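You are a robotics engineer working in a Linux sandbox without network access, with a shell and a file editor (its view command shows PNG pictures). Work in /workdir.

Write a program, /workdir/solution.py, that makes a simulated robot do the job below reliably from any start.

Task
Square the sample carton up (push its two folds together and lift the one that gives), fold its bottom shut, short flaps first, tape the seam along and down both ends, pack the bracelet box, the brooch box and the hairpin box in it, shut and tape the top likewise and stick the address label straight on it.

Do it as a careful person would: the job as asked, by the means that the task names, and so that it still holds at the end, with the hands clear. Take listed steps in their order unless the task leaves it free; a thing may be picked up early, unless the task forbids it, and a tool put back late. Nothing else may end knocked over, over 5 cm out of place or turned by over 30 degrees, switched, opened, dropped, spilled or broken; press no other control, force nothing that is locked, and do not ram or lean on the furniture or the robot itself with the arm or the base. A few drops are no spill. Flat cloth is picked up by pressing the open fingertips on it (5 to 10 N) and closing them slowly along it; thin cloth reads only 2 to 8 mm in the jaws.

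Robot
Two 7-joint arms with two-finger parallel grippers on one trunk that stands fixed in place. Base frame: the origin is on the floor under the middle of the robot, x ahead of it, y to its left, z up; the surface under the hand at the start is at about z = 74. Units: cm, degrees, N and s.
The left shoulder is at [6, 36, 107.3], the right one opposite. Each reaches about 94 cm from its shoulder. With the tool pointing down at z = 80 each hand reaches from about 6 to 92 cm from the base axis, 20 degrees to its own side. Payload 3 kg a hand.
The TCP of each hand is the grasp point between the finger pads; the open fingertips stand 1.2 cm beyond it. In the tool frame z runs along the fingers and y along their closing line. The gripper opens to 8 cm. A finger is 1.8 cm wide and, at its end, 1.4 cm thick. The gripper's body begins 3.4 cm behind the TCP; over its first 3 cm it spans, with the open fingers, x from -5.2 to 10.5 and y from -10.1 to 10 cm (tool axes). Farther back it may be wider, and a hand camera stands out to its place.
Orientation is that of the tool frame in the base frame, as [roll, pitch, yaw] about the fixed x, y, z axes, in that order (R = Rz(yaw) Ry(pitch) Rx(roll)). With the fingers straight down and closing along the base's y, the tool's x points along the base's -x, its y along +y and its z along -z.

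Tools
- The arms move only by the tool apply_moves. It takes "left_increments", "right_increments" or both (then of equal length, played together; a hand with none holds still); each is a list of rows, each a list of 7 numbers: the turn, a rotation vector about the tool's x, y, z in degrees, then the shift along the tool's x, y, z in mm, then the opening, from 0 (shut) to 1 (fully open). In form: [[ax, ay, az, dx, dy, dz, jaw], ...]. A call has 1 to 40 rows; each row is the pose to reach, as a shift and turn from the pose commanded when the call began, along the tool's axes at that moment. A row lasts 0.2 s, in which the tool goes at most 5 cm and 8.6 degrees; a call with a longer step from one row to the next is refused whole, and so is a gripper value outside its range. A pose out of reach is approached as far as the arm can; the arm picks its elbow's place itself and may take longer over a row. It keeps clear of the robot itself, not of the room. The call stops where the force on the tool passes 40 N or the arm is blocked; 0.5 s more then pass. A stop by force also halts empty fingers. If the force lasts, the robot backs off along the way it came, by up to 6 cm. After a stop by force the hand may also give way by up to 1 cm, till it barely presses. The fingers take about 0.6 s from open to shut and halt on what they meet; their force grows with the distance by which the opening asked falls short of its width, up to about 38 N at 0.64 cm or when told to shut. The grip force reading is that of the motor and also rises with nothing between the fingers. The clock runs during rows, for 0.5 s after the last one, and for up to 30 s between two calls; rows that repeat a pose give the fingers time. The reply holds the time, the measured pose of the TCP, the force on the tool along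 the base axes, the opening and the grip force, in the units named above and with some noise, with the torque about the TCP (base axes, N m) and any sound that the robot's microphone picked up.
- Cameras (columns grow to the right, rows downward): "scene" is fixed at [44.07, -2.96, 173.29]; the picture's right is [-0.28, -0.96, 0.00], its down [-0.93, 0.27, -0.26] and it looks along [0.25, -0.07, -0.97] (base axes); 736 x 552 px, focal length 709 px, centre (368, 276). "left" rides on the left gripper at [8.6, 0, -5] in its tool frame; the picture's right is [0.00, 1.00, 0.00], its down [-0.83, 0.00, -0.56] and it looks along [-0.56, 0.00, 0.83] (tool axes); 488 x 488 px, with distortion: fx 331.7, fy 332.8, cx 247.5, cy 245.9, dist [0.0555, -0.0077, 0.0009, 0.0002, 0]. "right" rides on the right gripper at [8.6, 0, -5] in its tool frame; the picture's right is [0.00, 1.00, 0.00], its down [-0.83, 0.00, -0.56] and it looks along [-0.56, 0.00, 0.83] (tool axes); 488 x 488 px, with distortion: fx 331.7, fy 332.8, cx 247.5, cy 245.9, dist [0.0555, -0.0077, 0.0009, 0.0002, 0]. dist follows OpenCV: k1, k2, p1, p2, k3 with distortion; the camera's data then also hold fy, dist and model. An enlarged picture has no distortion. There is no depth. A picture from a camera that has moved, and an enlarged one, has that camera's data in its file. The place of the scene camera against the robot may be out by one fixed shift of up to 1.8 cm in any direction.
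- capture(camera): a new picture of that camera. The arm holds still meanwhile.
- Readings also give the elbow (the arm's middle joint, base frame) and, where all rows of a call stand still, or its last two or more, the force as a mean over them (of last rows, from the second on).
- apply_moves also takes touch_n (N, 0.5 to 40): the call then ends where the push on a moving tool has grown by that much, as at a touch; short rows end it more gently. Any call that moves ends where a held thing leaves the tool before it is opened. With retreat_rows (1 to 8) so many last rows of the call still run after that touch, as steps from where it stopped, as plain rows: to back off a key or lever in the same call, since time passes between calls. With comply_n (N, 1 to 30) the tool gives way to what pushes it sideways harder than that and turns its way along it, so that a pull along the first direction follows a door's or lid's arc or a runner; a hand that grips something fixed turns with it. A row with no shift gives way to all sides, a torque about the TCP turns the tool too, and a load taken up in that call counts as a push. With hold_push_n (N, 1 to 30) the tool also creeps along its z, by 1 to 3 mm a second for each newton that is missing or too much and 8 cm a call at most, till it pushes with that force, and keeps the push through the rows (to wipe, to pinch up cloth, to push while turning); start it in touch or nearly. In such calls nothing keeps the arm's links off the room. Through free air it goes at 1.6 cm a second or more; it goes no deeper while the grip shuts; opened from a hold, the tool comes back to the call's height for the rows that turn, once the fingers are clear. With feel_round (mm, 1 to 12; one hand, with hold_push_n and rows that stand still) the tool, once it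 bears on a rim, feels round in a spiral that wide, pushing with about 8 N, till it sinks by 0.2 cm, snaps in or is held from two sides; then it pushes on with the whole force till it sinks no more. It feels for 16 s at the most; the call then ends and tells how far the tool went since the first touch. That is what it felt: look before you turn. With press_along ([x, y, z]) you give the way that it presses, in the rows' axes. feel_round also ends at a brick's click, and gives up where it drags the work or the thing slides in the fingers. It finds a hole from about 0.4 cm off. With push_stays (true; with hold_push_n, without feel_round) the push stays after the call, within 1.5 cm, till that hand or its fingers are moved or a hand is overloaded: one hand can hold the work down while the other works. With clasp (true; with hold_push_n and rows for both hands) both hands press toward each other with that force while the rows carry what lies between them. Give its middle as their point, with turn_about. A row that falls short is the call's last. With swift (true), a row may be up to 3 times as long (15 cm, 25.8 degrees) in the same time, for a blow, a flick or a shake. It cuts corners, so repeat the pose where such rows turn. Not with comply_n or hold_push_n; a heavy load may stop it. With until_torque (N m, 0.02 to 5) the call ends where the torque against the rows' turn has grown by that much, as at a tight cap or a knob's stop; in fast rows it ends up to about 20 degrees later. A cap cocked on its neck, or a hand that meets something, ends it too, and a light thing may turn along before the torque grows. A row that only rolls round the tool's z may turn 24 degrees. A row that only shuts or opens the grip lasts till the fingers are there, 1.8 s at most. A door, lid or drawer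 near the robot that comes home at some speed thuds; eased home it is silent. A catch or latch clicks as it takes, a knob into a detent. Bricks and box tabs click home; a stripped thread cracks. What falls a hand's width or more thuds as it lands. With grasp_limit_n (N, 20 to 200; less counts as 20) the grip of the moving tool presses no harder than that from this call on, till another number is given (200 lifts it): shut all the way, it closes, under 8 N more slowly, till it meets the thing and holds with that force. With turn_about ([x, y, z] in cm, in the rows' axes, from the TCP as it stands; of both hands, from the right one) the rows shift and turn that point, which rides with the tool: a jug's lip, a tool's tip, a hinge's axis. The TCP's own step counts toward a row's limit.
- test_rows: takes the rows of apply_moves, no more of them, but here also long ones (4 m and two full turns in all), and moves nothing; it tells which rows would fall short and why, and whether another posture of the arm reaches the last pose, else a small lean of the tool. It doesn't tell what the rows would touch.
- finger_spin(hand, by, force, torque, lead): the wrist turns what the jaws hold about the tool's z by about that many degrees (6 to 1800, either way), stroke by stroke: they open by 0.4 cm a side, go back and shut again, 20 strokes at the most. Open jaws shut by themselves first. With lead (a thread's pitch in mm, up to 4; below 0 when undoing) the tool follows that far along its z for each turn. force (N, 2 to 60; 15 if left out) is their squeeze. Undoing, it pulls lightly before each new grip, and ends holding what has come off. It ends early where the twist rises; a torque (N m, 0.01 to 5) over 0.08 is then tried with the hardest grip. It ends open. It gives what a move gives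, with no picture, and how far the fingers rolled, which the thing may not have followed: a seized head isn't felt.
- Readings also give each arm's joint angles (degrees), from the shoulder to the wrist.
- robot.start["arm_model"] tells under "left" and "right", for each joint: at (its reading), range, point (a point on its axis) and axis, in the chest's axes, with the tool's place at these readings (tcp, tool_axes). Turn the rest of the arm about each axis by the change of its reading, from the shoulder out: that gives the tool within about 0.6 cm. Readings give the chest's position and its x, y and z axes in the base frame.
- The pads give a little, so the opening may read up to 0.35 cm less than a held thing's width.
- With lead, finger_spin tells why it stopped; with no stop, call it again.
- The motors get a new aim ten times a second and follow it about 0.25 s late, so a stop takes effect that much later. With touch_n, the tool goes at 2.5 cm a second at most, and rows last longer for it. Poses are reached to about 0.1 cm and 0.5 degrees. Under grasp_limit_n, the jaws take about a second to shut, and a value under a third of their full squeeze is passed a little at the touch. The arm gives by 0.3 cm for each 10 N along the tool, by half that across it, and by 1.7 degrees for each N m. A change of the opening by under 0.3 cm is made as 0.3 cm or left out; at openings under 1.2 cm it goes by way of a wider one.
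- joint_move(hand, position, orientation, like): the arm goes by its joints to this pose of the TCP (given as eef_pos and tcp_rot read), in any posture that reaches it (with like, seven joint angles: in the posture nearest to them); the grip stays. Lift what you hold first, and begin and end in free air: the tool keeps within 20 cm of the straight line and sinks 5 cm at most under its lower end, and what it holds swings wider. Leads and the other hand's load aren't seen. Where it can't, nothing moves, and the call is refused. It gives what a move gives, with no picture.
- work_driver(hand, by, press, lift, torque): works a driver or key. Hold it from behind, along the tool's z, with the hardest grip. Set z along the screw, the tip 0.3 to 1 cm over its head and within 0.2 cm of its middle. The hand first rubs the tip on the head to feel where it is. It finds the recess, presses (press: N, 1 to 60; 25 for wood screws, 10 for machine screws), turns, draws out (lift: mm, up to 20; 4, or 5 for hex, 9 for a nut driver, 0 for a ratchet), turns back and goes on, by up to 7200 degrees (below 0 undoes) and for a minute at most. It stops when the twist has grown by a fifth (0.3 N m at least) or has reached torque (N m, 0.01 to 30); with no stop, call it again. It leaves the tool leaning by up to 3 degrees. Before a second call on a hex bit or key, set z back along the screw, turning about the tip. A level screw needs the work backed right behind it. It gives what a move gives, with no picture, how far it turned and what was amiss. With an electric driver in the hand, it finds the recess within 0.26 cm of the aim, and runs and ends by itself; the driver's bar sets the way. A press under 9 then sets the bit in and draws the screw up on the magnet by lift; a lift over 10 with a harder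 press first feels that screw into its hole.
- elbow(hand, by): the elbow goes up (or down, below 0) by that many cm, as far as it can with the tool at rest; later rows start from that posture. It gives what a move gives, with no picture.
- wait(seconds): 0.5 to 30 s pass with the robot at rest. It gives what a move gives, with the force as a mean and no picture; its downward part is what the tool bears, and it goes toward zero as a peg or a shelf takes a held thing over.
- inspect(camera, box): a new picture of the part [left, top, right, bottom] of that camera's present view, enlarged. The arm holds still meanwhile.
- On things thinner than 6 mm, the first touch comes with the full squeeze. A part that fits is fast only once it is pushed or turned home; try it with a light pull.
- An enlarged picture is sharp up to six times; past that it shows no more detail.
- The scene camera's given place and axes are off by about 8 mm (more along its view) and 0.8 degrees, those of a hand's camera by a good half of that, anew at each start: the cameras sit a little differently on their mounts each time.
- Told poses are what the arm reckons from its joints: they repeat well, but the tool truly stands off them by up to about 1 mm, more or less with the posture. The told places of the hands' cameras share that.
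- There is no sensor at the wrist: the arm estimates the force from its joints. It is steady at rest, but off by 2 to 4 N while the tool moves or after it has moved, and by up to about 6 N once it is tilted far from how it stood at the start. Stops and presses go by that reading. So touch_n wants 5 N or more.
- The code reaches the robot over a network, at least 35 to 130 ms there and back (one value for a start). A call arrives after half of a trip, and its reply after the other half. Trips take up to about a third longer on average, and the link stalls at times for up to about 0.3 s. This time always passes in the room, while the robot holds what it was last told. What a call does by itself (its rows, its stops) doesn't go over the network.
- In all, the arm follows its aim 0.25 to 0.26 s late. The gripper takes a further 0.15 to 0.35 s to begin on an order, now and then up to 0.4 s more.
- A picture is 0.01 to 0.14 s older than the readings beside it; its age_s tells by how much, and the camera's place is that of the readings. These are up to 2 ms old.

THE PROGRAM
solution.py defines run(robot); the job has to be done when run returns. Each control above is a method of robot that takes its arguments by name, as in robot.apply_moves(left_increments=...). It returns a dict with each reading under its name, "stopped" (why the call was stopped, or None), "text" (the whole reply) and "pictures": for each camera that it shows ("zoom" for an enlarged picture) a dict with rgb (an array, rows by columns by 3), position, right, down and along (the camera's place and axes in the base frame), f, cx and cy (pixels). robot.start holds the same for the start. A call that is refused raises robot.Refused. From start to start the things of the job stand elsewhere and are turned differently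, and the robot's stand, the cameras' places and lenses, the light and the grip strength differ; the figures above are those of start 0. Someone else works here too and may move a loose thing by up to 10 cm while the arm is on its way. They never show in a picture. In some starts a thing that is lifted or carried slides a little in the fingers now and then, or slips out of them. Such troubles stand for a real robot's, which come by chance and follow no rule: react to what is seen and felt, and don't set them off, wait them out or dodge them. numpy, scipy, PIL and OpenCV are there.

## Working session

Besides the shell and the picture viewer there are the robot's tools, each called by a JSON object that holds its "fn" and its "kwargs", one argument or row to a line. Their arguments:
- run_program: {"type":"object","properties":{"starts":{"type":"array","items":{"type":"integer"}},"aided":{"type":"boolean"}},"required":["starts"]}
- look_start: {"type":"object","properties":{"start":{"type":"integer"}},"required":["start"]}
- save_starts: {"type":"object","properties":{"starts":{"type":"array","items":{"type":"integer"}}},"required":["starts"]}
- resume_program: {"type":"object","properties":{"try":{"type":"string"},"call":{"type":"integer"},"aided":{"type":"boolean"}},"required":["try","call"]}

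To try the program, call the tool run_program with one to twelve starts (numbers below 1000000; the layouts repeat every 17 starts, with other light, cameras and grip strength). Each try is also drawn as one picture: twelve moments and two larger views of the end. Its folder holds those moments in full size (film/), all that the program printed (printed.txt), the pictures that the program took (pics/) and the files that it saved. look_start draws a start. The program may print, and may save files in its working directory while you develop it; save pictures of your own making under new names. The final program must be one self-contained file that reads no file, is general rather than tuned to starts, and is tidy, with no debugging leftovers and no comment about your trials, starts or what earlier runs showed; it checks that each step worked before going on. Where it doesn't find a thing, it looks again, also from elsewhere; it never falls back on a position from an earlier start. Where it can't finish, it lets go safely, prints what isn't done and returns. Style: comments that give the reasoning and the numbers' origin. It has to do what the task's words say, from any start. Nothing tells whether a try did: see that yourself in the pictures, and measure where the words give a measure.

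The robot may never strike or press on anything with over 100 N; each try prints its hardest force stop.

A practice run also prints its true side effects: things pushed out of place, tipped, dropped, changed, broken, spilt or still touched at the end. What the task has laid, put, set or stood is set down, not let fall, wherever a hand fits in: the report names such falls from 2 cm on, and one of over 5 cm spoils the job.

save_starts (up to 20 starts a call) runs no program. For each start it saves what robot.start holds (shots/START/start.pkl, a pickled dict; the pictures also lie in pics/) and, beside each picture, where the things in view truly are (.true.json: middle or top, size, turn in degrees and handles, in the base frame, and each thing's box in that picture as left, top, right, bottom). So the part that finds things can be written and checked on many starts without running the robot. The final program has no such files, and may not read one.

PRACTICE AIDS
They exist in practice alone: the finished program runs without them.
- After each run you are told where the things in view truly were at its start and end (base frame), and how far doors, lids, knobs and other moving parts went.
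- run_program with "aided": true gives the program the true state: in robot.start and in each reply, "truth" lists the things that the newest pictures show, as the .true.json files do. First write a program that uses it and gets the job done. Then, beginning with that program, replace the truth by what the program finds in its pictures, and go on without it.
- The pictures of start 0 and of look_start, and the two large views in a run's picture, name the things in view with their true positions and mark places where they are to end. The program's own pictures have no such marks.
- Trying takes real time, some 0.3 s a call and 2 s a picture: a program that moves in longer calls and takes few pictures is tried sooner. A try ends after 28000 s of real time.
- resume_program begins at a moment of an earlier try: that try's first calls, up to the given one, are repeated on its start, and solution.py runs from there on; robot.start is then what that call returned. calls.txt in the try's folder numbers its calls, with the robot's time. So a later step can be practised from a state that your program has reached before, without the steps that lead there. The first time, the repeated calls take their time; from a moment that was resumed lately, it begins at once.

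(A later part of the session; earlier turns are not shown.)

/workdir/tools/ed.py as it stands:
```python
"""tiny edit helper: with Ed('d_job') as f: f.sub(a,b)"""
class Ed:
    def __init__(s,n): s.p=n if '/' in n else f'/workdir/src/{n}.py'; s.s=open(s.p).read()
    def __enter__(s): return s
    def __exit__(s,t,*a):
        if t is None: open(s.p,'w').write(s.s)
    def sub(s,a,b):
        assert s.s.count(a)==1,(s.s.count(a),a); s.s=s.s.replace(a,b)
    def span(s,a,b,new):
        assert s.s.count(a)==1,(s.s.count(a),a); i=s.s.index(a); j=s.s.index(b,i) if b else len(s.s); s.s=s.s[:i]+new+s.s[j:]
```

```bash
cd /workdir; sed -n 521,800p src/d_job.py
```

```text
        if not options:
            self.crease_short_flaps()
            return
        hand, way = self.pick(options, lambda option: min(
            3, *(self.room_for(option[0], pose, others) for pose in option[1])))
        arms.park(OTHER[hand])
        arms.hop({hand: way[0] + 5 * Z}, k.rim + 18)
        self.next_carton = stations[-1]
        if k.stage in self.taped:
            self.slide(hand, way, k.rim + CARD / 2)
        else:
            arms.go(hand, way[0], step=1)
            arms.grip(hand, 0)
            arms.go(hand, [pose.opened(0) for pose in way], step=1, turn=3, settle=2)
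            arms.grip(hand, way[0].gap)
        self.carton = stations[-1]
        self.view_carton()

    # ------------------------------------------------------------ flaps

    def crease_short_flaps(self):
        """Fold both short flaps so far past level that they rest there.

        A crease keeps about two thirds of the angle that it is held at for some seconds. Each hand
        straddles an end wall and closes its inner finger on it, with the flap in between. The top flaps
        come from farther back and lack the walls' friction, so they are pressed closer.
        """
        arms, stations = self.arms, self.way_to_workplace()
        k = self.carton
        closest = 1.3 if k.stage == 'bottom up' else 1.0

        def both(k, inner, up, gap=OPEN):
            poses = {}
            for hand in ('right', 'left'):
                m = k.inward(hand)
                # The cameras are on the near side, turned outward a little to clear each other.
                camera = -k.n * cosd(12) - m * sind(12)
                poses[hand] = Pose(k.c + (inner - gap / 2 - 11) * m + (k.rim + up) * Z, tool(m, 8, camera), gap)
            return poses

        def follow(*points, **options):
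            arms.together([both(k, *point) for point in points], **options)
        if min(k.flaps[side] for side in SHORT_FLAPS) < 40:
            arms.hop(both(k, -2.8, 4.2), k.rim + 20)
            follow((-0.5, 4.0), (1.4, 3.4), (2.4, 2.0), step=0.8)
        else:
            arms.hop(both(k, 2.4, 6), k.rim + 20)
        follow((2.4, -2.2), step=0.8, settle=2)
        pinch = closest, -2.2, 2 * closest + 0.6
        with contextlib.suppress(Slip):     # the robot takes a flap that slides along a finger for a thing lost
            follow((1.3, -2.2, 3.2), pinch, step=0.8, settle=3)
        follow(pinch, step=0.8, settle=3)
        if not self.stands_in_place():
            k = self.next_carton = stations[-1]
            arms.together([both(station, *pinch) for station in stations], step=1, turn=3)
        arms.wait(8)
        follow((2.3, -2.2), step=1, settle=5)
        follow((2.3, 6), step=1, settle=3)
        self.carton = k.folded(left=100, right=100)
        self.view_carton(*SHORT_FLAPS)
        if min(self.carton.flaps[side] for side in SHORT_FLAPS) < 86:
            raise Snag('a short flap has sprung back')
        self.creased.add(k.stage)

    def spread_long_flaps(self):
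        """Bend the long flaps outward, far past where they should rest, to make room for a hand."""
        arms = self.arms
        k = self.carton

        def both(angle, lean, inward=0, up=0):
            poses = {}
            # Leaning keeps the arms apart. The right one leans less: its wrist would come into line with the forearm.
            for hand, side, share in (('right', 'near', 0.6), ('left', 'far', 1)):
                m = k.inward(side)
                point = k.on_flap(side, angle, 5.5, 1) + (inward + 0.18) * m + up * Z
                poses[hand] = tip_at(point, tool(m, share * lean, -m), 0.9, OPEN)
            return poses
        arms.hop(both(0, 25, 2, 4), 107)
        arms.together([both(0, 25, 2)] + [both(*step) for step in (
            (0, 25), (-20, 25), (-40, 25), (-60, 15), (-80, 8), (-100, 0), (-115, 0), (-130, 0))], step=0.8, settle=2)
        arms.move(both(-60, 0, 0, 4))
        self.carton = k.folded(near=-75, far=-75)
        self.view_carton(*LONG_FLAPS)

    @staticmethod
    def behind_flap(k, side, angle, along, out=4.8):
        """Open jaws on the outside of a long flap. They may grip too well to slide, so they follow its arc.

        While the flaps point outward the fingers stand nearly upright: leaning, they would wedge the carton up.
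        """
        m = k.inward(side)
        lean = float(np.interp(angle, (-10, 10, 90), (4, 25, 38)))
        R = tool(m, lean, -Z)
        if angle < -lean:       # the flap's edge lies on the fingers' sides
            point = k.on_flap(side, angle, FLAP, -1) + (FLAP - out) * R[:, 2]
        else:
            point = k.on_flap(side, angle, out, -1)
        return tip_at(point + along * k.a, R, float(np.interp(angle + lean, (70, 110), (-0.9, 0.9))), OPEN)

    def shut_long_flaps(self):
        """Shut both long flaps, one under each hand, then hold both down with the left hand alone."""
        arms, k = self.arms, self.carton
        sides = {'right': 'near', 'left': 'far'}

        def at(hand, angle):
            return self.behind_flap(k, sides[hand], angle, 5.5 if hand == 'right' else 0)
        # Both hands meet their flaps at once and end at once, so that their pushes on the carton cancel.
        ways = {hand: [at(hand, angle) for angle in np.linspace(k.flaps[side] - 5, 90, 13)]
                for hand, side in sides.items()}
        arms.hop({hand: way[0] + (-2.5 * k.inward(sides[hand])) for hand, way in ways.items()}, k.rim + 18)
        # A short flap that stands too high would jam them, and would then have to be creased again.
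        self.creased.discard(k.stage)
        arms.move(ways, step=0.6, settle=2)
        self.creased.add(k.stage)
        self.carton = k.folded(near=40, far=40)
        arms.move({hand: way[-1] + (-0.45 * Z) for hand, way in ways.items()}, step=0.3)
        arms.wait(8)

        # The left hand lets its flap rise and comes back from the left end, a finger on either side of the seam.
        def straddle(angle):
            return tip_at(k.on_flap('far', angle, 6, -1) - 8 * k.a - 1.7 * k.n, tool(k.a, 20, -k.a), 0.9, 3.4)
        back = [at('left', angle) for angle in (75, 60, 45, 30, 15)]
        arms.go('left', back + [back[-1] + (6 * Z + k.n)], step=1.5)
        arms.hop({'left': straddle(10).at_height(k.rim + 18)}, k.rim + 18)
        seen = self.eyes.carton(self.eyes.look('left'), k.folded(near=90, far=40))
        if np.linalg.norm(seen.c - k.c) > 1.5 or abs(seen.heading - k.heading) > 5:
            raise Snag('the carton has slid away under the hands')
        arms.go('left', straddle(10) + 3 * Z, step=4.5)
        arms.go('left', [straddle(angle) for angle in (10, 25, 40, 55, 70, 80, 90)], step=0.8)
        arms.shift('left', -0.6 * Z, step=0.3, settle=2)
        arms.go('right', [arms.aim['right'] + 1.5 * Z, arms.aim['right'] + (8 * Z - 5 * k.n)])
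        self.carton, self.next_carton = k.folded(near=90, far=90), self.carton
        self.view_carton(hands=['right'], apart=18)

    # ------------------------------------------------------------ the tape gun

    def gun_ready(self):
        """Whether the gun lies so that the right hand can take it for taping."""
        gun = self.gun
        return (on_its_plate(gun) and abs(gun.heading) < 40 and gun.p[0] > 40 and gun.p[1] < -44
                and self.arms.spare_reach('right', gun @ gun_grip()) > 0)

    def gun_in_place(self):
        return np.linalg.norm(self.gun.p - self.gun_home.p) < 2.5 and angle_between(self.gun.R, self.gun_home.R) < 10

    def grasp_handle(self, grip):
        """Look at the gun from above, again if it has moved, and shut the jaws on its handle."""
        arms = self.arms
        for attempt in range(4):
            arms.go('right', arms.within_reach('right', self.gun @ grip + 11 * Z), settle=2)
            was, self.gun = self.gun, self.eyes.gun(self.eyes.look('right'), self.gun)
            pose = self.gun @ grip
            if np.linalg.norm(self.gun.p - was.p) < 1.5:
                arms.go('right', pose + 4.5 * Z)
                if not arms.go('right', pose + 1.1 * Z, step=0.5, touch_n=8):
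                    break
        else:
            raise Snag("the fingers do not get down beside the gun's handle")
        arms.go('right', pose, step=0.3)
        arms.grip('right', 0, grasp_limit_n=200)
        if not 1.7 < arms.width('right') < 3.6:       # it measures 2.2 by 3.1
            raise Snag("the gun's handle is not between the fingers")

    def take_gun(self):
        # Leaning 2 degrees more and 0.2 cm deeper than it will hold it, the hand presses on the handle's tail.
        grip = Pose(vec(5.3, 0, -0.15), tool(X, 29, X), 4.8)
        pose = self.gun @ grip
        # Elbow out and wrist turned over: from the usual posture the last joint would not go far enough.
        bearing = heading_of(pose.p - SHOULDER['right'])
        posture = [bearing - 50, 45, 38, 120, -90, 10, bearing - 120 - self.gun.heading]
        self.arms.hop({'right': pose + 18 * Z}, 104, {'right': posture})
        self.grasp_handle(grip)
        self.gun_home = self.gun_home or self.gun

    def gun_way(self, gun, grip):
        """The hand's way, in three legs, from just over a lying gun to upright beyond the carton's right end.

        The gun is heavy and might slip, so it stays 4.5 cm over the table, just enough to pass a gift box.
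        It is drawn back from the leaflet before it swings round.
        """
        k, start = self.carton, (gun @ grip).p
        stations = [(*start[:2], gun.heading, 0), (min(start[0], 57), max(start[1], -68), gun.heading, 27),
                    (58, -52, k.heading - 45, 35), (*(k.c + 25 * k.a)[:2], k.heading - 90, 90)]

        def pose(x, y, heading, pitch):
            R = turned(Z, heading) @ turned(Y, pitch)
            return Pose(vec(x, y, TABLE + 4.5 + (R @ (grip.p - NOSE_TIP))[2]), R @ grip.R)
        return [[pose(*values) for values in np.linspace(a, b, 6)] for a, b in itertools.pairwise(stations)]

    def carry_gun(self, legs):
        for leg in legs:
            self.arms.lower_elbow('right', 112)
            self.arms.go('right', leg)

    def lay_gun(self, grip, legs):
        """Take the held gun along a way and lay it down where it was first taken from."""
        arms, pose = self.arms, self.gun_home @ grip
        self.put_down = None
        self.carry_gun(legs)
        arms.go('right', pose + 1.5 * Z)
        arms.go('right', pose + (-1 * Z), step=0.3, touch_n=5)
        arms.grip('right', 4.8)
        arms.go('right', pose.opened(4.8) + 18 * Z, settle=2)
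        self.gun = self.eyes.gun(self.eyes.look('right'), self.gun_home)

    def put_gun_back(self):
        self.arms.park('left')
        self.take_gun()
        self.arms.shift('right', 4.5 * Z, step=1.5)
        self.lay_gun(gun_grip(), [[self.gun_home @ gun_grip() + 4.5 * Z]])

    def tail_grips(self, gun):
        """The ways to take a gun by the tail of its handle, each after the room that it leaves."""
        u, tail = unit(level(gun.R[:, 0])), gun.place(TAIL)
        tail[2] = max(tail[2], TABLE + TIP + 0.5)
        others, own = self.solids(but='gun'), [(gun @ pose, size) for pose, size in (HANDLE, GUN_BODY)]
        for lean, side in itertools.product((10, 0, 20, -10, 30, -25, 40), (-1, 1)):
            pose = Pose(tail, tool(u, lean, side * u), 4.8)
            hand = self.arms.outline('right', pose)
            over_table = hand[:, 2].min() - TABLE
            room = min(self.room_for('right', pose, others), 2 * clearance(hand, own), 6 * over_table, 2.5)
            yield room - abs(lean - 10) / 100, pose

    def gun_room(self, gun):
        return max(map(first, self.tail_grips(gun)))

    def free_gun(self):
        """Slide a fallen gun by its roll toward the open part of the table.

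        On edge it would only rock, so it is first tipped onto a side, onto the plate if there is room.
        """
        gun, blocks = self.gun, self.solids(but='gun')
        roll, w = gun.place(ROLL), gun.R[:, 2]
        top = roll + min(2.4 / max(abs(w[2]), 0.01), 5.35 / max(np.linalg.norm(level(w)), 0.01)) * Z

        def tipping(shift):
            landing = ring(level(roll + shift) + GUN_LEVEL * Z, 5.35)
            return min(clearance(landing, blocks), self.eyes.margin(landing).min() - 3, 1) - 0.1 * shift @ w

        def sliding(shift):
            passing = min(clearance((gun + t * shift).place(GUN_OUTLINE), blocks) for t in (0.3, 0.6, 1))
            return (self.gun_room(gun + shift) + 2 * min(passing, 0.5) + min(self.eyes.margin(roll + shift) - 12, 0)
                    - 0.1 * np.linalg.norm(level(gun.p + shift) - (58, -55, 0)))
        if abs(w[2]) < 0.5:
            # The fingertips rise a little with the roll's rim as it tips.
            shift = self.pick([8 * side * unit(level(w)) + 0.6 * Z for side in (1, -1)], tipping)
        else:
            shift = self.pick([d * direction(heading) for d in (7, 14) for heading in range(0, 360, 20)], sliding)
        self.nudge(top, shift, blocks + [(gun @ HANDLE[0], HANDLE[1])])
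        self.take_stock(1)

    def right_gun(self):
        """Hang a fallen gun from the tail of its handle and lay it down again, plate down, where it can be taken."""
        arms, gun, blocks = self.arms, self.gun, self.solids(but='gun')
        _, pose = self.pick(self.tail_grips(gun), first)
        arms.give_way('left', pose.p)
        arms.hop({'right': pose + 14 * Z}, max(104, self.carton.height + 14))
        self.grasp_handle(gun.inverse() @ pose)
        length = NOSE_TIP[0] - TAIL[0] + 0.7      # it creeps a little in the jaws
        # It can only swing about the jaws' closing line. That settles on which side the camera must end.
        on_edge, closing = arms.width('right') > 2.65, gun.R.T @ pose.R[:, 1]
        facing = np.sign(closing[2] if on_edge else -closing[1])
        ahead = direction(0 if facing < 0 else -20)       # so the last joint has room
        camera = facing * ahead

        def rising(nose, angle, lean):
            """The hand holds the tail of a gun that stands on its nose, at this angle from the vertical."""
            back, up = length * sind(angle), length * cosd(angle) - NOSE_TIP[2] * sind(angle)
            return Pose(level(nose) - back * ahead + (TABLE + up) * Z, tool(ahead, lean, camera))
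        # The jaws' friction lifts the nose when it is still 20 to 40 degrees short of hanging straight.
        # The hand leans by the first figure, so that the gun hangs nearly straight once the hand is upright.
        held, u = arms.aim['right'], unit(level(gun.R[:, 0]))
        leaning = Pose(held.p + 8 * Z, tool(u, 20, level(held.R[:, 0])))
        arms.go('right', arms.column('right', held, leaning.p[2])
                + arms.column('right', leaning, max(gun.place(ROLLER)[2], TABLE + 3) + length), step=1)
        nose = max((vec(76, y, 0) for y in (-58, -66, -50, -74)),
                   key=lambda nose: min(3, clearance(nose + TABLE * Z + spots(-14 * X, 34, 20), blocks)))
        hanging = spots(0 * X, 16, 16, 4) + length * Z
        arms.carry('right', rising(nose - 8 * ahead, 0, 0) + 3 * Z, hanging, blocks)
        # Leaning the hand brings the nose ahead on whichever side it hung. On the arc that follows, the
```

```bash
cd /workdir; sed -n 801,1073p src/d_job.py
```

```text
        # nose comes down at the same spot whatever its angle.
        arms.go('right', [rising(nose, 0, 40) + 2 * Z] + [
            rising(nose, angle, np.interp(angle, (25, 55), (40, 12))) for angle in range(0, 91, 10)], step=1.5)
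        laid = arms.aim['right']
        if on_edge:
            # Taken across the plate, it now stands on its roller. Past 20 degrees it tips onto the plate.
            arms.go('right', Pose(laid.p + 1.5 * Z + 3 * np.cross(Z, ahead), turned(ahead, -35) @ laid.R), turn=3)
        arms.grip('right', OPEN)
        arms.go('right', [arms.aim['right'] + (-5 * arms.aim['right'].R[:, 2]),
                          laid.opened(OPEN) + (16 * Z + 8 * ahead)], settle=2)
        self.gun = self.eyes.gun(self.eyes.look('right'), lying_at(
            nose - (length + TAIL[0]) * ahead + GUN_LEVEL * Z, heading_of(ahead)))

    # ------------------------------------------------------------ taping

    def check_tape(self):
        """Where the tape has not taken, the seam is taped again, twice at the most."""
        stage = self.carton.stage
        gaps = self.tape_gaps[stage] = self.eyes.tape_gaps(self.view_carton(), self.carton)
        self.tries[stage] += 1
        if gaps and self.tries[stage] < 3:
            self.taped.remove(stage)
            del self.tape_gaps[stage]
            self.next_carton = self.carton.folded(near=40, far=40)
            raise Snag('there is no tape ' + ' or '.join(gaps))

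    def tape_seam(self):
        """Roll the tape up the right end wall, along the seam and down the left end wall, and cut it there."""
        self.shut_long_flaps()
        arms, eyes, k = self.arms, self.eyes, self.carton
        top, grip = k.rim + 0.2, gun_grip()
        self.next_carton = k.folded(near=40, far=40)

        def roller(s, up, lean=0):
            """The roller's axle s along the way from the middle and `up` over the top; the gun leans forward."""
            R = turned(-k.n, lean) @ np.column_stack([-Z, k.a, -k.n])
            return Pose(k.c - s * k.a + (top + up) * Z - R @ ROLLER, R) @ grip

        def way_back():
            """Clear of the carton, over its top if need be, and home by the legs that the gun has come."""
            held = arms.aim['right'] @ grip.inverse()
            legs = [leg[::-1] for leg in self.gun_way(self.gun_home, grip)[::-1]]
            s = (k.c - held.place(ROLLER)) @ k.a
            if held.p[1] < -44:
                return legs[2 if held.heading > -45 else 1:]
            if s < -11:
                return [[roller(-19, -3)]] + legs
            return [[roller(s + 3, 3.5, 30), roller(0, 3.5), roller(-19, 3.5)]] + legs
        self.take_gun()
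        self.put_down = lambda: self.lay_gun(grip, way_back())
        arms.shift('right', 4.5 * Z, step=1.5)
        self.carry_gun(self.gun_way(self.gun, grip))
        arms.go('right', roller(-16, 0.8), settle=3)
        facing, own = eyes.look(*HANDS)
        turn = eyes.gun_turn(facing, own.tool)
        grip = gun_grip(eyes.gun_slide(own, turn), turn)
        # The tape reaches 4.3 cm down each end wall; the two strips would meet at 5.
        arms.go('right', roller(-15, -4.3, -10))
        # The axle is 12.55 from the middle when the roller touches an end wall; the rest is pressure. Sideways
        # the gun yields in the jaws at about 5 N, so the way leads ever deeper to keep that force up.
        arms.go('right', [roller(-13.2, -4.3, -10), roller(-11.1, -4.3, -10)], step=0.4, settle=2)
        arms.go('right', roller(-10.4, -0.7, -10), step=0.4, settle=1)
        # The roller would catch on the flaps' edge: it passes 0.5 cm over it and then comes down.
        arms.go('right', [roller(-12.2, -0.3, -5), roller(-12.2, 0.8), roller(-11.6, 1.8), roller(-10.6, 1.8)],
                step=0.4)
        arms.go('right', roller(-10.6, 1.0), step=0.3, settle=2)
        arms.go('right', roller(-2, 1.0), step=0.7)

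        # The tape now holds the flaps. The left hand clears the way and steadies the carton from the far side.
        hold = Pose(k.c - 2 * k.a + 6.3 * k.n + (top + 1.5) * Z, tool(-k.n, 35, -Z), 4.8)
        arms.go('left', [arms.aim['left'] + 6 * Z,
                         replace(arms.aim['left'], p=k.c - 16 * k.a + 14 * k.n + (top + 12) * Z)])
        arms.swing('left', hold + (6 * Z + 3 * k.n), [-20, 60, 50, 80, 20, 90, -110])
        arms.go('left', hold + 1 * Z)
        arms.go('left', hold + (-1 * Z), step=0.4, settle=2)
        grip = gun_grip(eyes.gun_slide(*eyes.look('right'), turn), turn)
        # The blade trails the roller: the gun leans forward to keep it off the wall, and back again to cut.
        # Leaning, it yields in the jaws: the roller must go well past the edge, and runs 1.3 cm lower on the wall.
        arms.go('right', [roller(3, 1, 20), roller(9, 1, 50)], step=1, turn=3)
        arms.go('right', [roller(11.5, 1, 55), roller(13.4, 0.8, 62), roller(13.2, -0.6, 66), roller(11.6, -0.8, 66),
                          roller(11.2, -2, 66), roller(11, -3, 66)], step=0.4, turn=2, settle=2)
        arms.go('right', [roller(11.4, -3, 54), roller(11.5, -3, 46), roller(11.9, -3, 30)], step=0.5, turn=2, settle=2)
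        self.taped.add(k.stage)
        self.next_carton = None
        arms.go('right', roller(15, -3, 30), step=0.5)
        arms.shift('left', 8 * Z + 3 * k.n)
        self.lay_gun(grip, way_back())

    @staticmethod
    def clamp(k, z, roll=0, pitch=14, off=0):
        """Both hands' open fingertips on the end walls. Only the pads grip, and past 14 degrees they lose touch."""
        poses, axis = {}, direction(k.heading + k.skew - 90)
        pitch *= cosd(roll)     # so the wrists are raised, whichever way up the hands are
        for hand, m in (('right', -axis), ('left', axis)):
            # 0.5 cm inside the wall's face gives a clamping force of about 12 N.
            R = tool(m, 90 - pitch, Z)
            p = (0.5 - 11.36 - off - 0.9 * sind(abs(pitch))) * m - TIP * R[:, 2]
            poses[hand] = Pose(k.c + z * Z, turned(axis, roll)) @ Pose(p, R, OPEN)
        return poses

    def turn_over(self):
        """Clamp the end walls between the open hands and roll the carton over about its seam."""
        arms, k = self.arms, self.carton
        held = 84.8         # the cameras, which hang below the hands at first, just clear the table
        stood = TABLE + k.rim + CARD - held
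        turned_over = Carton(self.work_place, self.SEAM, 'upright', 180 - k.skew)
        # From these postures the last joints have room for the half turn.
        arms.hop(self.clamp(k, held + 5, 180, 26, 5), 106,
                 {'right': [9, 46, -8, 94, 56, 88, -148], 'left': [16, 24, 16, 136, 144, 41, -172]})
        arms.move(self.clamp(k, held, 180, off=2), step=1.5)
        arms.move(self.clamp(k, held, 180), step=0.5, settle=2)
        self.next_carton, self.put_down = turned_over, functools.partial(self.lower, *HANDS)
        # Its open flaps swing 13.4 cm from the line between the hands. With that line turned by 10 degrees,
        # the left wrist stays clear of its limit.
        aloft = replace(turned_over, heading=self.SEAM - 10)
        arms.together([self.clamp(k, held + 4, 180), *(self.clamp(aloft, 91, roll) for roll in range(180, -1, -30)),
                       self.clamp(turned_over, stood + 1.5)], step=2, turn=6)
        arms.move(self.clamp(turned_over, stood - 0.4), step=0.15, touch_n=6)
        z = arms.aim['right'].p[2] - 0.3
        self.put_down, self.carton = None, turned_over
        arms.together([self.clamp(turned_over, z, off=2.5), self.clamp(turned_over, z + 4, 0, 26, 4)], step=1)
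        self.view_carton()

    # ------------------------------------------------------------ label

    def label_grip(self):
        # Any flatter than 50 degrees from the vertical, the hand's body would meet the table.
        R = tool(X, 50, Y)
        return self.label @ Pose(vec(1.6 - LABEL[0] / 2, 0, 0.3) - TIP * R[:, 2], R, 3.6)

    def room_at_label(self, shift=0 * X):
        """What the shut carton, so shifted, leaves of the room that the hand needs before the label."""
        k, pose = self.carton, self.label_grip()
        hand = np.vstack([self.arms.outline('left', pose + back * self.label.R[:, 0]) for back in (0, -3, -6)])
        return clearance(hand, [(lying_at(k.c + shift + (TABLE + 5) * Z, k.heading), vec(LONG, WIDE, WALL) + CARD)])

    def make_room_at_label(self):
        """Slide the shut carton aside by as little as will do."""
        self.view_carton()
        k, others = self.carton, self.solids(but='carton')

        def merit(shift):
            outline = lying_at(k.c + shift + TABLE * Z, k.heading).place(spots(0 * X, LONG, WIDE))
            return min(self.room_at_label(shift), self.eyes.margin(outline).min() + 2, clearance(outline, others), 3)
        shift = max((d * direction(heading) for d in range(3, 22, 2) for heading in range(-180, -44, 15)), key=merit)
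        self.nudge(k.c + (k.rim + CARD / 2) * Z, shift, others, OPEN)
        self.carton = replace(k, c=k.c + shift)
        self.view_carton()

    def stick_label(self):
        """Peel the label off by its overhang and lay it, far end first, along the top's far flap."""
        arms = self.arms
        arms.park('right')
        pose, u = self.label_grip(), self.label.R[:, 0]
        # With the elbow out, the wrist can hold the hand this flat.
        posture = [-heading_of(pose.p - SHOULDER['left']) - 40, 58, 48, 95, -125, 35, 12]
        arms.hop({'left': pose + (9 * Z - 6 * u)}, 102, {'left': posture})
        for attempt in range(3):
            was, self.label = self.label, self.eyes.label(self.eyes.look('left'), self.label)
            pose, u = self.label_grip(), self.label.R[:, 0]
            if self.room_at_label() < 0.5:
                return
            if np.linalg.norm(self.label.p - was.p) < 1.5:
                break
            arms.go('left', pose + (9 * Z - 6 * u), settle=2)
        arms.go('left', pose + (1 * Z - 4 * u))
        arms.go('left', pose, step=1)
        arms.grip('left', 0)
        arms.go('left', [pose.opened(0) + rise for rise in (2 * Z, 5 * Z + u, 9 * Z + 2 * u, 15 * Z + 2 * u)], step=1)
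        self.view_carton(hands=['right'], apart=22)
        k = self.carton
        middle = k.c + WIDE / 4 * k.n + (k.rim + CARD / 2) * Z

        def lay(along, up, gap=0):
            return Pose(middle + along * k.a + up * Z, tool(k.a, 50, k.n), gap)

        def dab(along, up, lean):
            return tip_at(middle + along * k.a + up * Z, tool(-k.a, lean, k.a), 0.9 * (lean > 0), 3.2)
        # Its free end hangs 7.2 cm ahead of the TCP and 8.6 cm below it.
        arms.go('left', lay(-1.7, 13))
        arms.go('left', [lay(-1.7, 8.8), lay(-2, 8.2), lay(-3.2, 6), lay(-4.4, 4), lay(-5, 2.6)], step=0.7)
        # The glue holds the lower finger too: the right hand pins the label while the left one pulls away.
        arms.go('right', [dab(8, 8, 20), dab(4, 1, 20)])
        arms.go('right', dab(4, -0.4, 20), step=0.4, settle=2)
        arms.grip('left', 1)
        arms.go('left', [lay(-6.5, 2.8, 1), lay(-8.5, 3.5, 1), lay(-12, 8, 1), lay(-14, 14, 1)], step=0.5)
        arms.park('left')
        for along in (4.6, 2.3, 0, -2.3, -4.6):
            arms.go('right', [arms.aim['right'] + 2 * Z, dab(along, 1.5, 0)])
            arms.go('right', dab(along, -0.3, 0), step=0.5, settle=3)
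        self.eyes.stuck_label(self.view_carton(), lying_at(middle, k.heading))
        self.labelled = True

    # ------------------------------------------------------------ all of it

    def next_step(self):
        """What the state of the things calls for."""
        k = self.carton
        astray = self.gun_home and not self.gun_in_place()
        if astray and not self.gun_ready():
            return self.right_gun if self.gun_room(self.gun) > 1 else self.free_gun
        if self.boxes_on_edge():
            return self.tip_box
        if k.stage in self.taped and k.stage not in self.tape_gaps:
            return self.check_tape
        # Turned more than 50 degrees from the arm's bearing, the gun cannot be taken in the posture for taping.
        if astray and ('upright' in self.taped or self.gun.heading - heading_of(self.gun.p - SHOULDER['right']) > 50):
            return self.put_gun_back
        if k.stage != 'upright' and self.boxes_in_the_way():
            return self.clear_workplace
        if k.stage == 'lying':
            if not self.lies_in_place(2.5, 7):
                return self.drag_flat
            return self.open_tube if k.skew < 10 else self.stand_tube
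        if self.labelled:
            return None
        if 'upright' in self.taped:
            return self.stick_label if self.room_at_label() > 0.5 else self.make_room_at_label
        if k.skew < 80:
            return self.square_up
        if not self.stands_in_place() and self.tries[self.slide_carton] < 6:
            return self.slide_carton
        if k.stage in self.taped:
            return self.turn_over
        if k.stage == 'upright' and self.boxes:
            return self.spread_long_flaps if max(k.flaps[side] for side in LONG_FLAPS) > -50 else self.pack
        return self.tape_seam if k.stage in self.creased else self.crease_short_flaps

    def let_go(self, trouble):
        """Set down what is still held, open the jaws, and draw the hands back and up."""
        arms = self.arms
        put_down, self.put_down = self.put_down, None
        if put_down and not isinstance(trouble, Slip):
            with contextlib.suppress(*self.troubles):
                put_down()
        for hand in HANDS:
            with contextlib.suppress(*self.troubles):
                arms.grip(hand, min(OPEN, arms.width(hand) + 2), grasp_limit_n=200)
                if arms.aim[hand].p[2] < 104:
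                    arms.shift(hand, -4 * arms.aim[hand].R[:, 2], step=1)
                    arms.rise(110, hand)
            if arms.aim[hand].p[2] < 104:
                with contextlib.suppress(*self.troubles):
                    arms.unwind(hand, 110)

    def left_undone(self):
        parts = {'shutting and taping the bottom': self.tape_gaps.get('bottom up') == [],
                 **{f'packing the {name} box': name in self.packed for name in BOXES},
                 'shutting and taping the top': self.tape_gaps.get('upright') == [],
                 'sticking the label on': self.labelled}
        return [part for part, done in parts.items() if not done]

    def work(self):
        """Work through the steps; after a setback let go, look round and go on from what is seen."""
        for setbacks in range(16):
            try:
                self.take_stock(setbacks)
                while (step := self.next_step()) and self.tries[step] < 10:
                    self.tries[step] += 1
                    step()
                return
            except self.troubles as trouble:
                print('Setback:', trouble)
                self.let_go(trouble)


def run(robot):
    job = Job(robot)
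    job.work()
    with contextlib.suppress(*job.troubles):
        job.arms.park(*HANDS)
    undone = job.left_undone()
    print('Not done: ' + ', '.join(undone) + '.' if undone else 'The carton is packed, taped and labelled.')
```

```bash
cd /workdir; PYTHONPATH=tools python3 - <<'E'
from ed import Ed
with Ed('d_job') as f:
    f.sub("""    # The hairpin box's lower end comes down 0.4 cm past the edge of the bottom's short flap, so that it cannot catch.
""","""    # The hairpin box lies parallel to the brooch box and 0.5 cm from it. Its lower end comes down 0.4 cm past
    # the edge of the bottom's short flap, so that it catches on neither.
""")
    f.sub("(-2.45, 2.45, 80.8, 10)","(-2.45, 2.45, 80.8, 15)")
E
python3 -c "import dev"; cp prog.py solution.py; diff solution.py view/solution_129.py; awk 'length>120' solution.py | wc -l; python3 -m pyflakes solution.py 2>&1 | head; cp solution.py view/solution_140.py; cp -r src view/src_140; free -g | head -2
```

```text
1108,1110c1108,1109
<     # The hairpin box lies parallel to the brooch box and 0.5 cm from it. Its lower end comes down 0.4 cm past
<     # the edge of the bottom's short flap, so that it catches on neither.
<     PACKING = {'brooch': (1.9, -2.0, 80.8, 194), 'hairpin': (-2.45, 2.45, 80.8, 15), 'bracelet': (0, 1.25, 81.0, -90)}
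---
>     # The hairpin box's lower end comes down 0.4 cm past the edge of the bottom's short flap, so that it cannot catch.
>     PACKING = {'brooch': (1.9, -2.0, 80.8, 194), 'hairpin': (-2.45, 2.45, 80.8, 10), 'bracelet': (0, 1.25, 81.0, -90)}
0
python3.13: No module named pyflakes
               total        used        free      shared  buff/cache   available
Mem:               3           0           3           0           0           3
```

{"fn": "run_program", "kwargs": {
  "starts": [216,218,219,220,221,222,223,224,225,226,227,228]
}}

```text
start 216: the program ran to its end; ended at 994 s after 423 calls; force stops 0; side effects: none; picture: runs/140_start216/film.png
truly, at the start (base frame, cm): sample carton middle [63.1, -24.3, 74.2], turned -62.0 degrees; bracelet box middle [67.3, -3.8, 75.6], turned -69.0 degrees; sample carton inside top [59.4, -26.3, 81.8], turned -62.0 degrees; brooch box middle [59.4, 14.4, 75.8], turned -2.0 degrees; hairpin box middle [71.6, 16.2, 75.5], turned -143.0 degrees; address label middle [88.0, 6.0, 81.5], turned -62.0 degrees; sample carton left bottom flap middle [54.2, -25.1, 74.8], turned to 0.0 degrees (shut 90.0, open 0.0); sample carton front bottom flap middle [55.5, -28.4, 74.2], turned to 0.0 degrees (shut 90.0, open 0.0); sample carton back bottom flap middle [62.6, -41.6, 75.1], turned to 0.0 degrees (shut 90.0, open 0.0); sample carton left wall middle [61.5, -21.2, 74.8], turned to 2.0 degrees (shut 90.0, open 0.0); sample carton back wall middle [70.2, -37.5, 75.1], turned to 178.0 degrees (shut 90.0, open 0.0); sample carton left top flap middle [68.7, -17.3, 74.8], turned to 0.0 degrees (shut 90.0, open 0.0); sample carton front top flap middle [70.7, -20.2, 74.2], turned to 0.0 degrees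 (shut 90.0, open 0.0); sample carton back top flap middle [77.8, -33.4, 75.1], turned to 0.0 degrees (shut 90.0, open 0.0); label feeder middle [90.3, 7.2, 77.7], turned -62.0 degrees; blue tape gun middle [76.6, -56.6, 76.9], turned 18.0 degrees
truly, at the end (base frame, cm): sample carton middle [60.9, -10.4, 79.0], turned -58.0 degrees; address label middle [57.9, -13.0, 84.0], turned -148.0 degrees; sample carton right top flap middle [58.3, -21.1, 83.0], turned to 95.8 degrees (shut 90.0, open 0.0); sample carton back top flap middle [51.4, -17.1, 83.8], turned to 90.4 degrees (shut 90.0, open 0.0); sample carton right wall middle [60.4, -24.3, 79.0], turned to 87.4 degrees (shut 90.0, open 0.0); sample carton back wall middle [48.2, -19.1, 79.0], turned to 92.6 degrees (shut 90.0, open 0.0); sample carton front top flap middle [57.6, -12.4, 83.8], turned to 90.4 degrees (shut 90.0, open 0.0); sample carton left top flap middle [50.7, -8.4, 83.1], turned to 95.3 degrees (shut 90.0, open 0.0)
truly, parts that move: sample carton left bottom flap turns from 90 (shut) to 0 (open) degrees: 0 at the start, 0 to 145.7 on the way, 89.7 at the end; sample carton front bottom flap turns from 90 (shut) to 0 (open) degrees: 0 at the start, -0.4 to 90.4 on the way, 90 at the end; sample carton back bottom flap turns from 90 (shut) to 0 (open) degrees: 0 at the start, -7.1 to 90.6 on the way, 90 at the end; sample carton left wall turns from 90 (shut) to 0 (open) degrees: 2 at the start, 2 to 106.8 on the way, 87.4 at the end; sample carton back wall turns from 90 (shut) to 0 (open) degrees: 178 at the start, 73.2 to 178 on the way, 92.6 at the end; sample carton left top flap turns from 90 (shut) to 0 (open) degrees: 0 at the start, -1 to 156.4 on the way, 95.3 at the end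; sample carton front top flap turns from 90 (shut) to 0 (open) degrees: 0 at the start, -139.6 to 90.4 on the way, 90.4 at the end; sample carton back top flap turns from 90 (shut) to 0 (open) degrees: 0 at the start, -147.4 to 90.5 on the way, 90.4 at the end
The carton is packed, taped and labelled.

start 218: the program ran to its end; ended at 1031 s after 456 calls; force stops 0; side effects: none; picture: runs/140_start218/film.png
truly, at the start (base frame, cm): sample carton middle [60.2, -18.6, 74.2], turned -101.0 degrees; bracelet box middle [52.6, 10.9, 75.6], turned -41.0 degrees; sample carton inside top [56.1, -17.9, 81.8], turned -101.0 degrees; brooch box middle [64.7, -0.6, 75.8], turned 37.0 degrees; hairpin box middle [59.0, 26.7, 75.5], turned 178.0 degrees; address label middle [80.5, 9.7, 81.5], turned -108.0 degrees; sample carton back bottom flap middle [49.0, -31.8, 75.1], turned to 0.0 degrees (shut 90.0, open 0.0); sample carton back wall middle [57.5, -33.4, 75.1], turned to 178.0 degrees (shut 90.0, open 0.0); sample carton front bottom flap middle [51.8, -17.0, 74.2], turned to 0.0 degrees (shut 90.0, open 0.0); sample carton left bottom flap middle [52.8, -13.7, 74.8], turned to 0.0 degrees (shut 90.0, open 0.0); sample carton left wall middle [60.9, -15.2, 74.8], turned to 2.0 degrees (shut 90.0, open 0.0); sample carton back top flap middle [65.9, -35.0, 75.1], turned to 0.0 degrees (shut 90.0, open 0.0); sample carton front top flap middle [68.7, -20.2, 74.2], turned to 0.0 degrees (shut 90.0, open 0.0); sample carton left top flap middle [69.0, -16.7, 74.8], turned to 0.0 degrees (shut 90.0, open 0.0); label feeder middle [82.9, 8.9, 77.7], turned -108.0 degrees; blue tape gun middle [63.1, -55.5, 76.9], turned 7.0 degrees
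truly, at the end (base frame, cm): sample carton middle [60.6, -10.5, 79.0], turned -58.0 degrees; address label middle [57.8, -13.2, 84.0], turned -148.0 degrees; sample carton right top flap middle [58.0, -21.2, 83.1], turned to 94.6 degrees (shut 90.0, open 0.0); sample carton back top flap middle [51.2, -17.2, 83.8], turned to 90.3 degrees (shut 90.0, open 0.0); blue tape gun middle [63.2, -55.4, 76.9], turned 7.0 degrees; sample carton right wall middle [60.2, -24.4, 79.0], turned to 87.4 degrees (shut 90.0, open 0.0); sample carton back wall middle [47.9, -19.2, 79.0], turned to 92.6 degrees (shut 90.0, open 0.0); sample carton front top flap middle [57.4, -12.5, 83.8], turned to 90.4 degrees (shut 90.0, open 0.0); sample carton left top flap middle [50.5, -8.5, 83.0], turned to 95.6 degrees (shut 90.0, open 0.0)
truly, parts that move: sample carton back bottom flap turns from 90 (shut) to 0 (open) degrees: 0 at the start, -6.8 to 90.6 on the way, 90 at the end; sample carton back wall turns from 90 (shut) to 0 (open) degrees: 178 at the start, 72.4 to 178 on the way, 92.6 at the end; sample carton front bottom flap turns from 90 (shut) to 0 (open) degrees: 0 at the start, -0.5 to 90.6 on the way, 90 at the end; sample carton left bottom flap turns from 90 (shut) to 0 (open) degrees: 0 at the start, 0 to 144.9 on the way, 89.7 at the end; sample carton left wall turns from 90 (shut) to 0 (open) degrees: 2 at the start, 2 to 107.6 on the way, 87.4 at the end; sample carton back top flap turns from 90 (shut) to 0 (open) degrees: 0 at the start, -150.4 to 90.5 on the way, 90.3 at the end; sample carton front top flap turns from 90 (shut) to 0 (open) degrees: 0 at the start, -138.3 to 90.5 on the way, 90.4 at the end; sample carton left top flap turns from 90 (shut)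 to 0 (open) degrees: 0 at the start, -1.1 to 156.7 on the way, 95.6 at the end
Setback: stopped in row 8 (left hand): the held thing left the tool; the commanded pose is now the measured one
The carton is packed, taped and labelled.

start 219: the program ran to its end; ended at 986 s after 433 calls; force stops 0; side effects: none; picture: runs/140_start219/film.png
truly, at the start (base frame, cm): sample carton middle [68.3, -8.3, 74.2], turned -91.0 degrees; bracelet box middle [71.2, 10.9, 75.6], turned -99.0 degrees; sample carton inside top [64.1, -8.2, 81.8], turned -91.0 degrees; brooch box middle [53.4, 9.0, 75.8], turned -12.0 degrees; hairpin box middle [68.7, 27.9, 75.5], turned 110.0 degrees; address label middle [86.0, 8.8, 81.5], turned -74.0 degrees; sample carton back bottom flap middle [59.4, -23.1, 75.1], turned to 0.0 degrees (shut 90.0, open 0.0); sample carton left bottom flap middle [60.1, -4.6, 74.8], turned to 0.0 degrees (shut 90.0, open 0.0); sample carton front bottom flap middle [59.7, -8.1, 74.2], turned to 0.0 degrees (shut 90.0, open 0.0); sample carton back wall middle [68.0, -23.3, 75.1], turned to 178.0 degrees (shut 90.0, open 0.0); sample carton left wall middle [68.3, -4.8, 74.8], turned to 2.0 degrees (shut 90.0, open 0.0); sample carton left top flap middle [76.6, -4.9, 74.8], turned to 0.0 degrees (shut 90.0, open 0.0); label feeder middle [88.5, 9.5, 77.7], turned -74.0 degrees; sample carton back top flap middle [76.7, -23.4, 75.1], turned to 0.0 degrees (shut 90.0, open 0.0); sample carton front top flap middle [76.9, -8.4, 74.2], turned to 0.0 degrees (shut 90.0, open 0.0)
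truly, at the end (base frame, cm): sample carton middle [58.4, -9.0, 79.0], turned -58.0 degrees; address label middle [55.1, -11.2, 84.0], turned -148.0 degrees; sample carton right top flap middle [55.8, -19.7, 83.2], turned to 93.7 degrees (shut 90.0, open 0.0); sample carton back top flap middle [49.0, -15.7, 83.8], turned to 90.3 degrees (shut 90.0, open 0.0); sample carton right wall middle [58.0, -22.8, 79.0], turned to 87.4 degrees (shut 90.0, open 0.0); sample carton back wall middle [45.7, -17.7, 79.0], turned to 92.6 degrees (shut 90.0, open 0.0); blue tape gun middle [70.4, -54.0, 76.9], turned 25.0 degrees; sample carton front top flap middle [55.1, -11.0, 83.8], turned to 90.4 degrees (shut 90.0, open 0.0)
truly, parts that move: sample carton back bottom flap turns from 90 (shut) to 0 (open) degrees: 0 at the start, -6.8 to 90.4 on the way, 90 at the end; sample carton left bottom flap turns from 90 (shut) to 0 (open) degrees: 0 at the start, 0 to 143.3 on the way, 89.7 at the end; sample carton front bottom flap turns from 90 (shut) to 0 (open) degrees: 0 at the start, -0.4 to 90.3 on the way, 90 at the end; sample carton back wall turns from 90 (shut) to 0 (open) degrees: 178 at the start, 72.6 to 178 on the way, 92.6 at the end; sample carton left wall turns from 90 (shut) to 0 (open) degrees: 2 at the start, 2 to 107.4 on the way, 87.4 at the end; sample carton left top flap turns from 90 (shut) to 0 (open) degrees: 0 at the start, -1 to 156.2 on the way, 94.6 at the end; sample carton back top flap turns from 90 (shut) to 0 (open) degrees: 0 at the start, -148.5 to 90.4 on the way, 90.3 at the end; sample carton front top flap turns from 90 (shut) to 0 (open) degrees: 0 at the start, -139.1 to 90.4 on the way, 90.4 at the end
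The carton is packed, taped and labelled.

start 220: the program ran to its end; ended at 1057 s after 441 calls; force stops 0; side effects: none; picture: runs/140_start220/film.png
truly, at the start (base frame, cm): sample carton middle [69.8, -32.6, 74.2], turned -108.0 degrees; bracelet box middle [57.3, -14.4, 75.6], turned 70.0 degrees; sample carton inside top [65.8, -31.3, 81.8], turned -108.0 degrees; brooch box middle [69.8, -8.7, 75.8], turned -6.0 degrees; hairpin box middle [68.8, 7.2, 75.5], turned 11.0 degrees; address label middle [81.8, -0.4, 81.5], turned -86.0 degrees; sample carton back bottom flap middle [57.0, -44.3, 75.1], turned to 0.0 degrees (shut 90.0, open 0.0); sample carton front bottom flap middle [61.5, -30.0, 74.2], turned to 0.0 degrees (shut 90.0, open 0.0); sample carton left bottom flap middle [63.0, -26.8, 74.8], turned to 0.0 degrees (shut 90.0, open 0.0); sample carton right bottom flap middle [56.3, -47.7, 74.4], turned to -0.0 degrees (shut 90.0, open 0.0); sample carton back wall middle [65.2, -46.9, 75.1], turned to 178.0 degrees (shut 90.0, open 0.0); sample carton left wall middle [70.8, -29.3, 74.8], turned to 2.0 degrees (shut 90.0, open 0.0); sample carton back top flap middle [73.5, -49.5, 75.1], turned to 0.0 degrees (shut 90.0, open 0.0); sample carton left top flap middle [78.7, -31.8, 74.8], turned to 0.0 degrees (shut 90.0, open 0.0); label feeder middle [84.4, -0.2, 77.7], turned -86.0 degrees; sample carton front top flap middle [78.0, -35.2, 74.2], turned to 0.0 degrees (shut 90.0, open 0.0)
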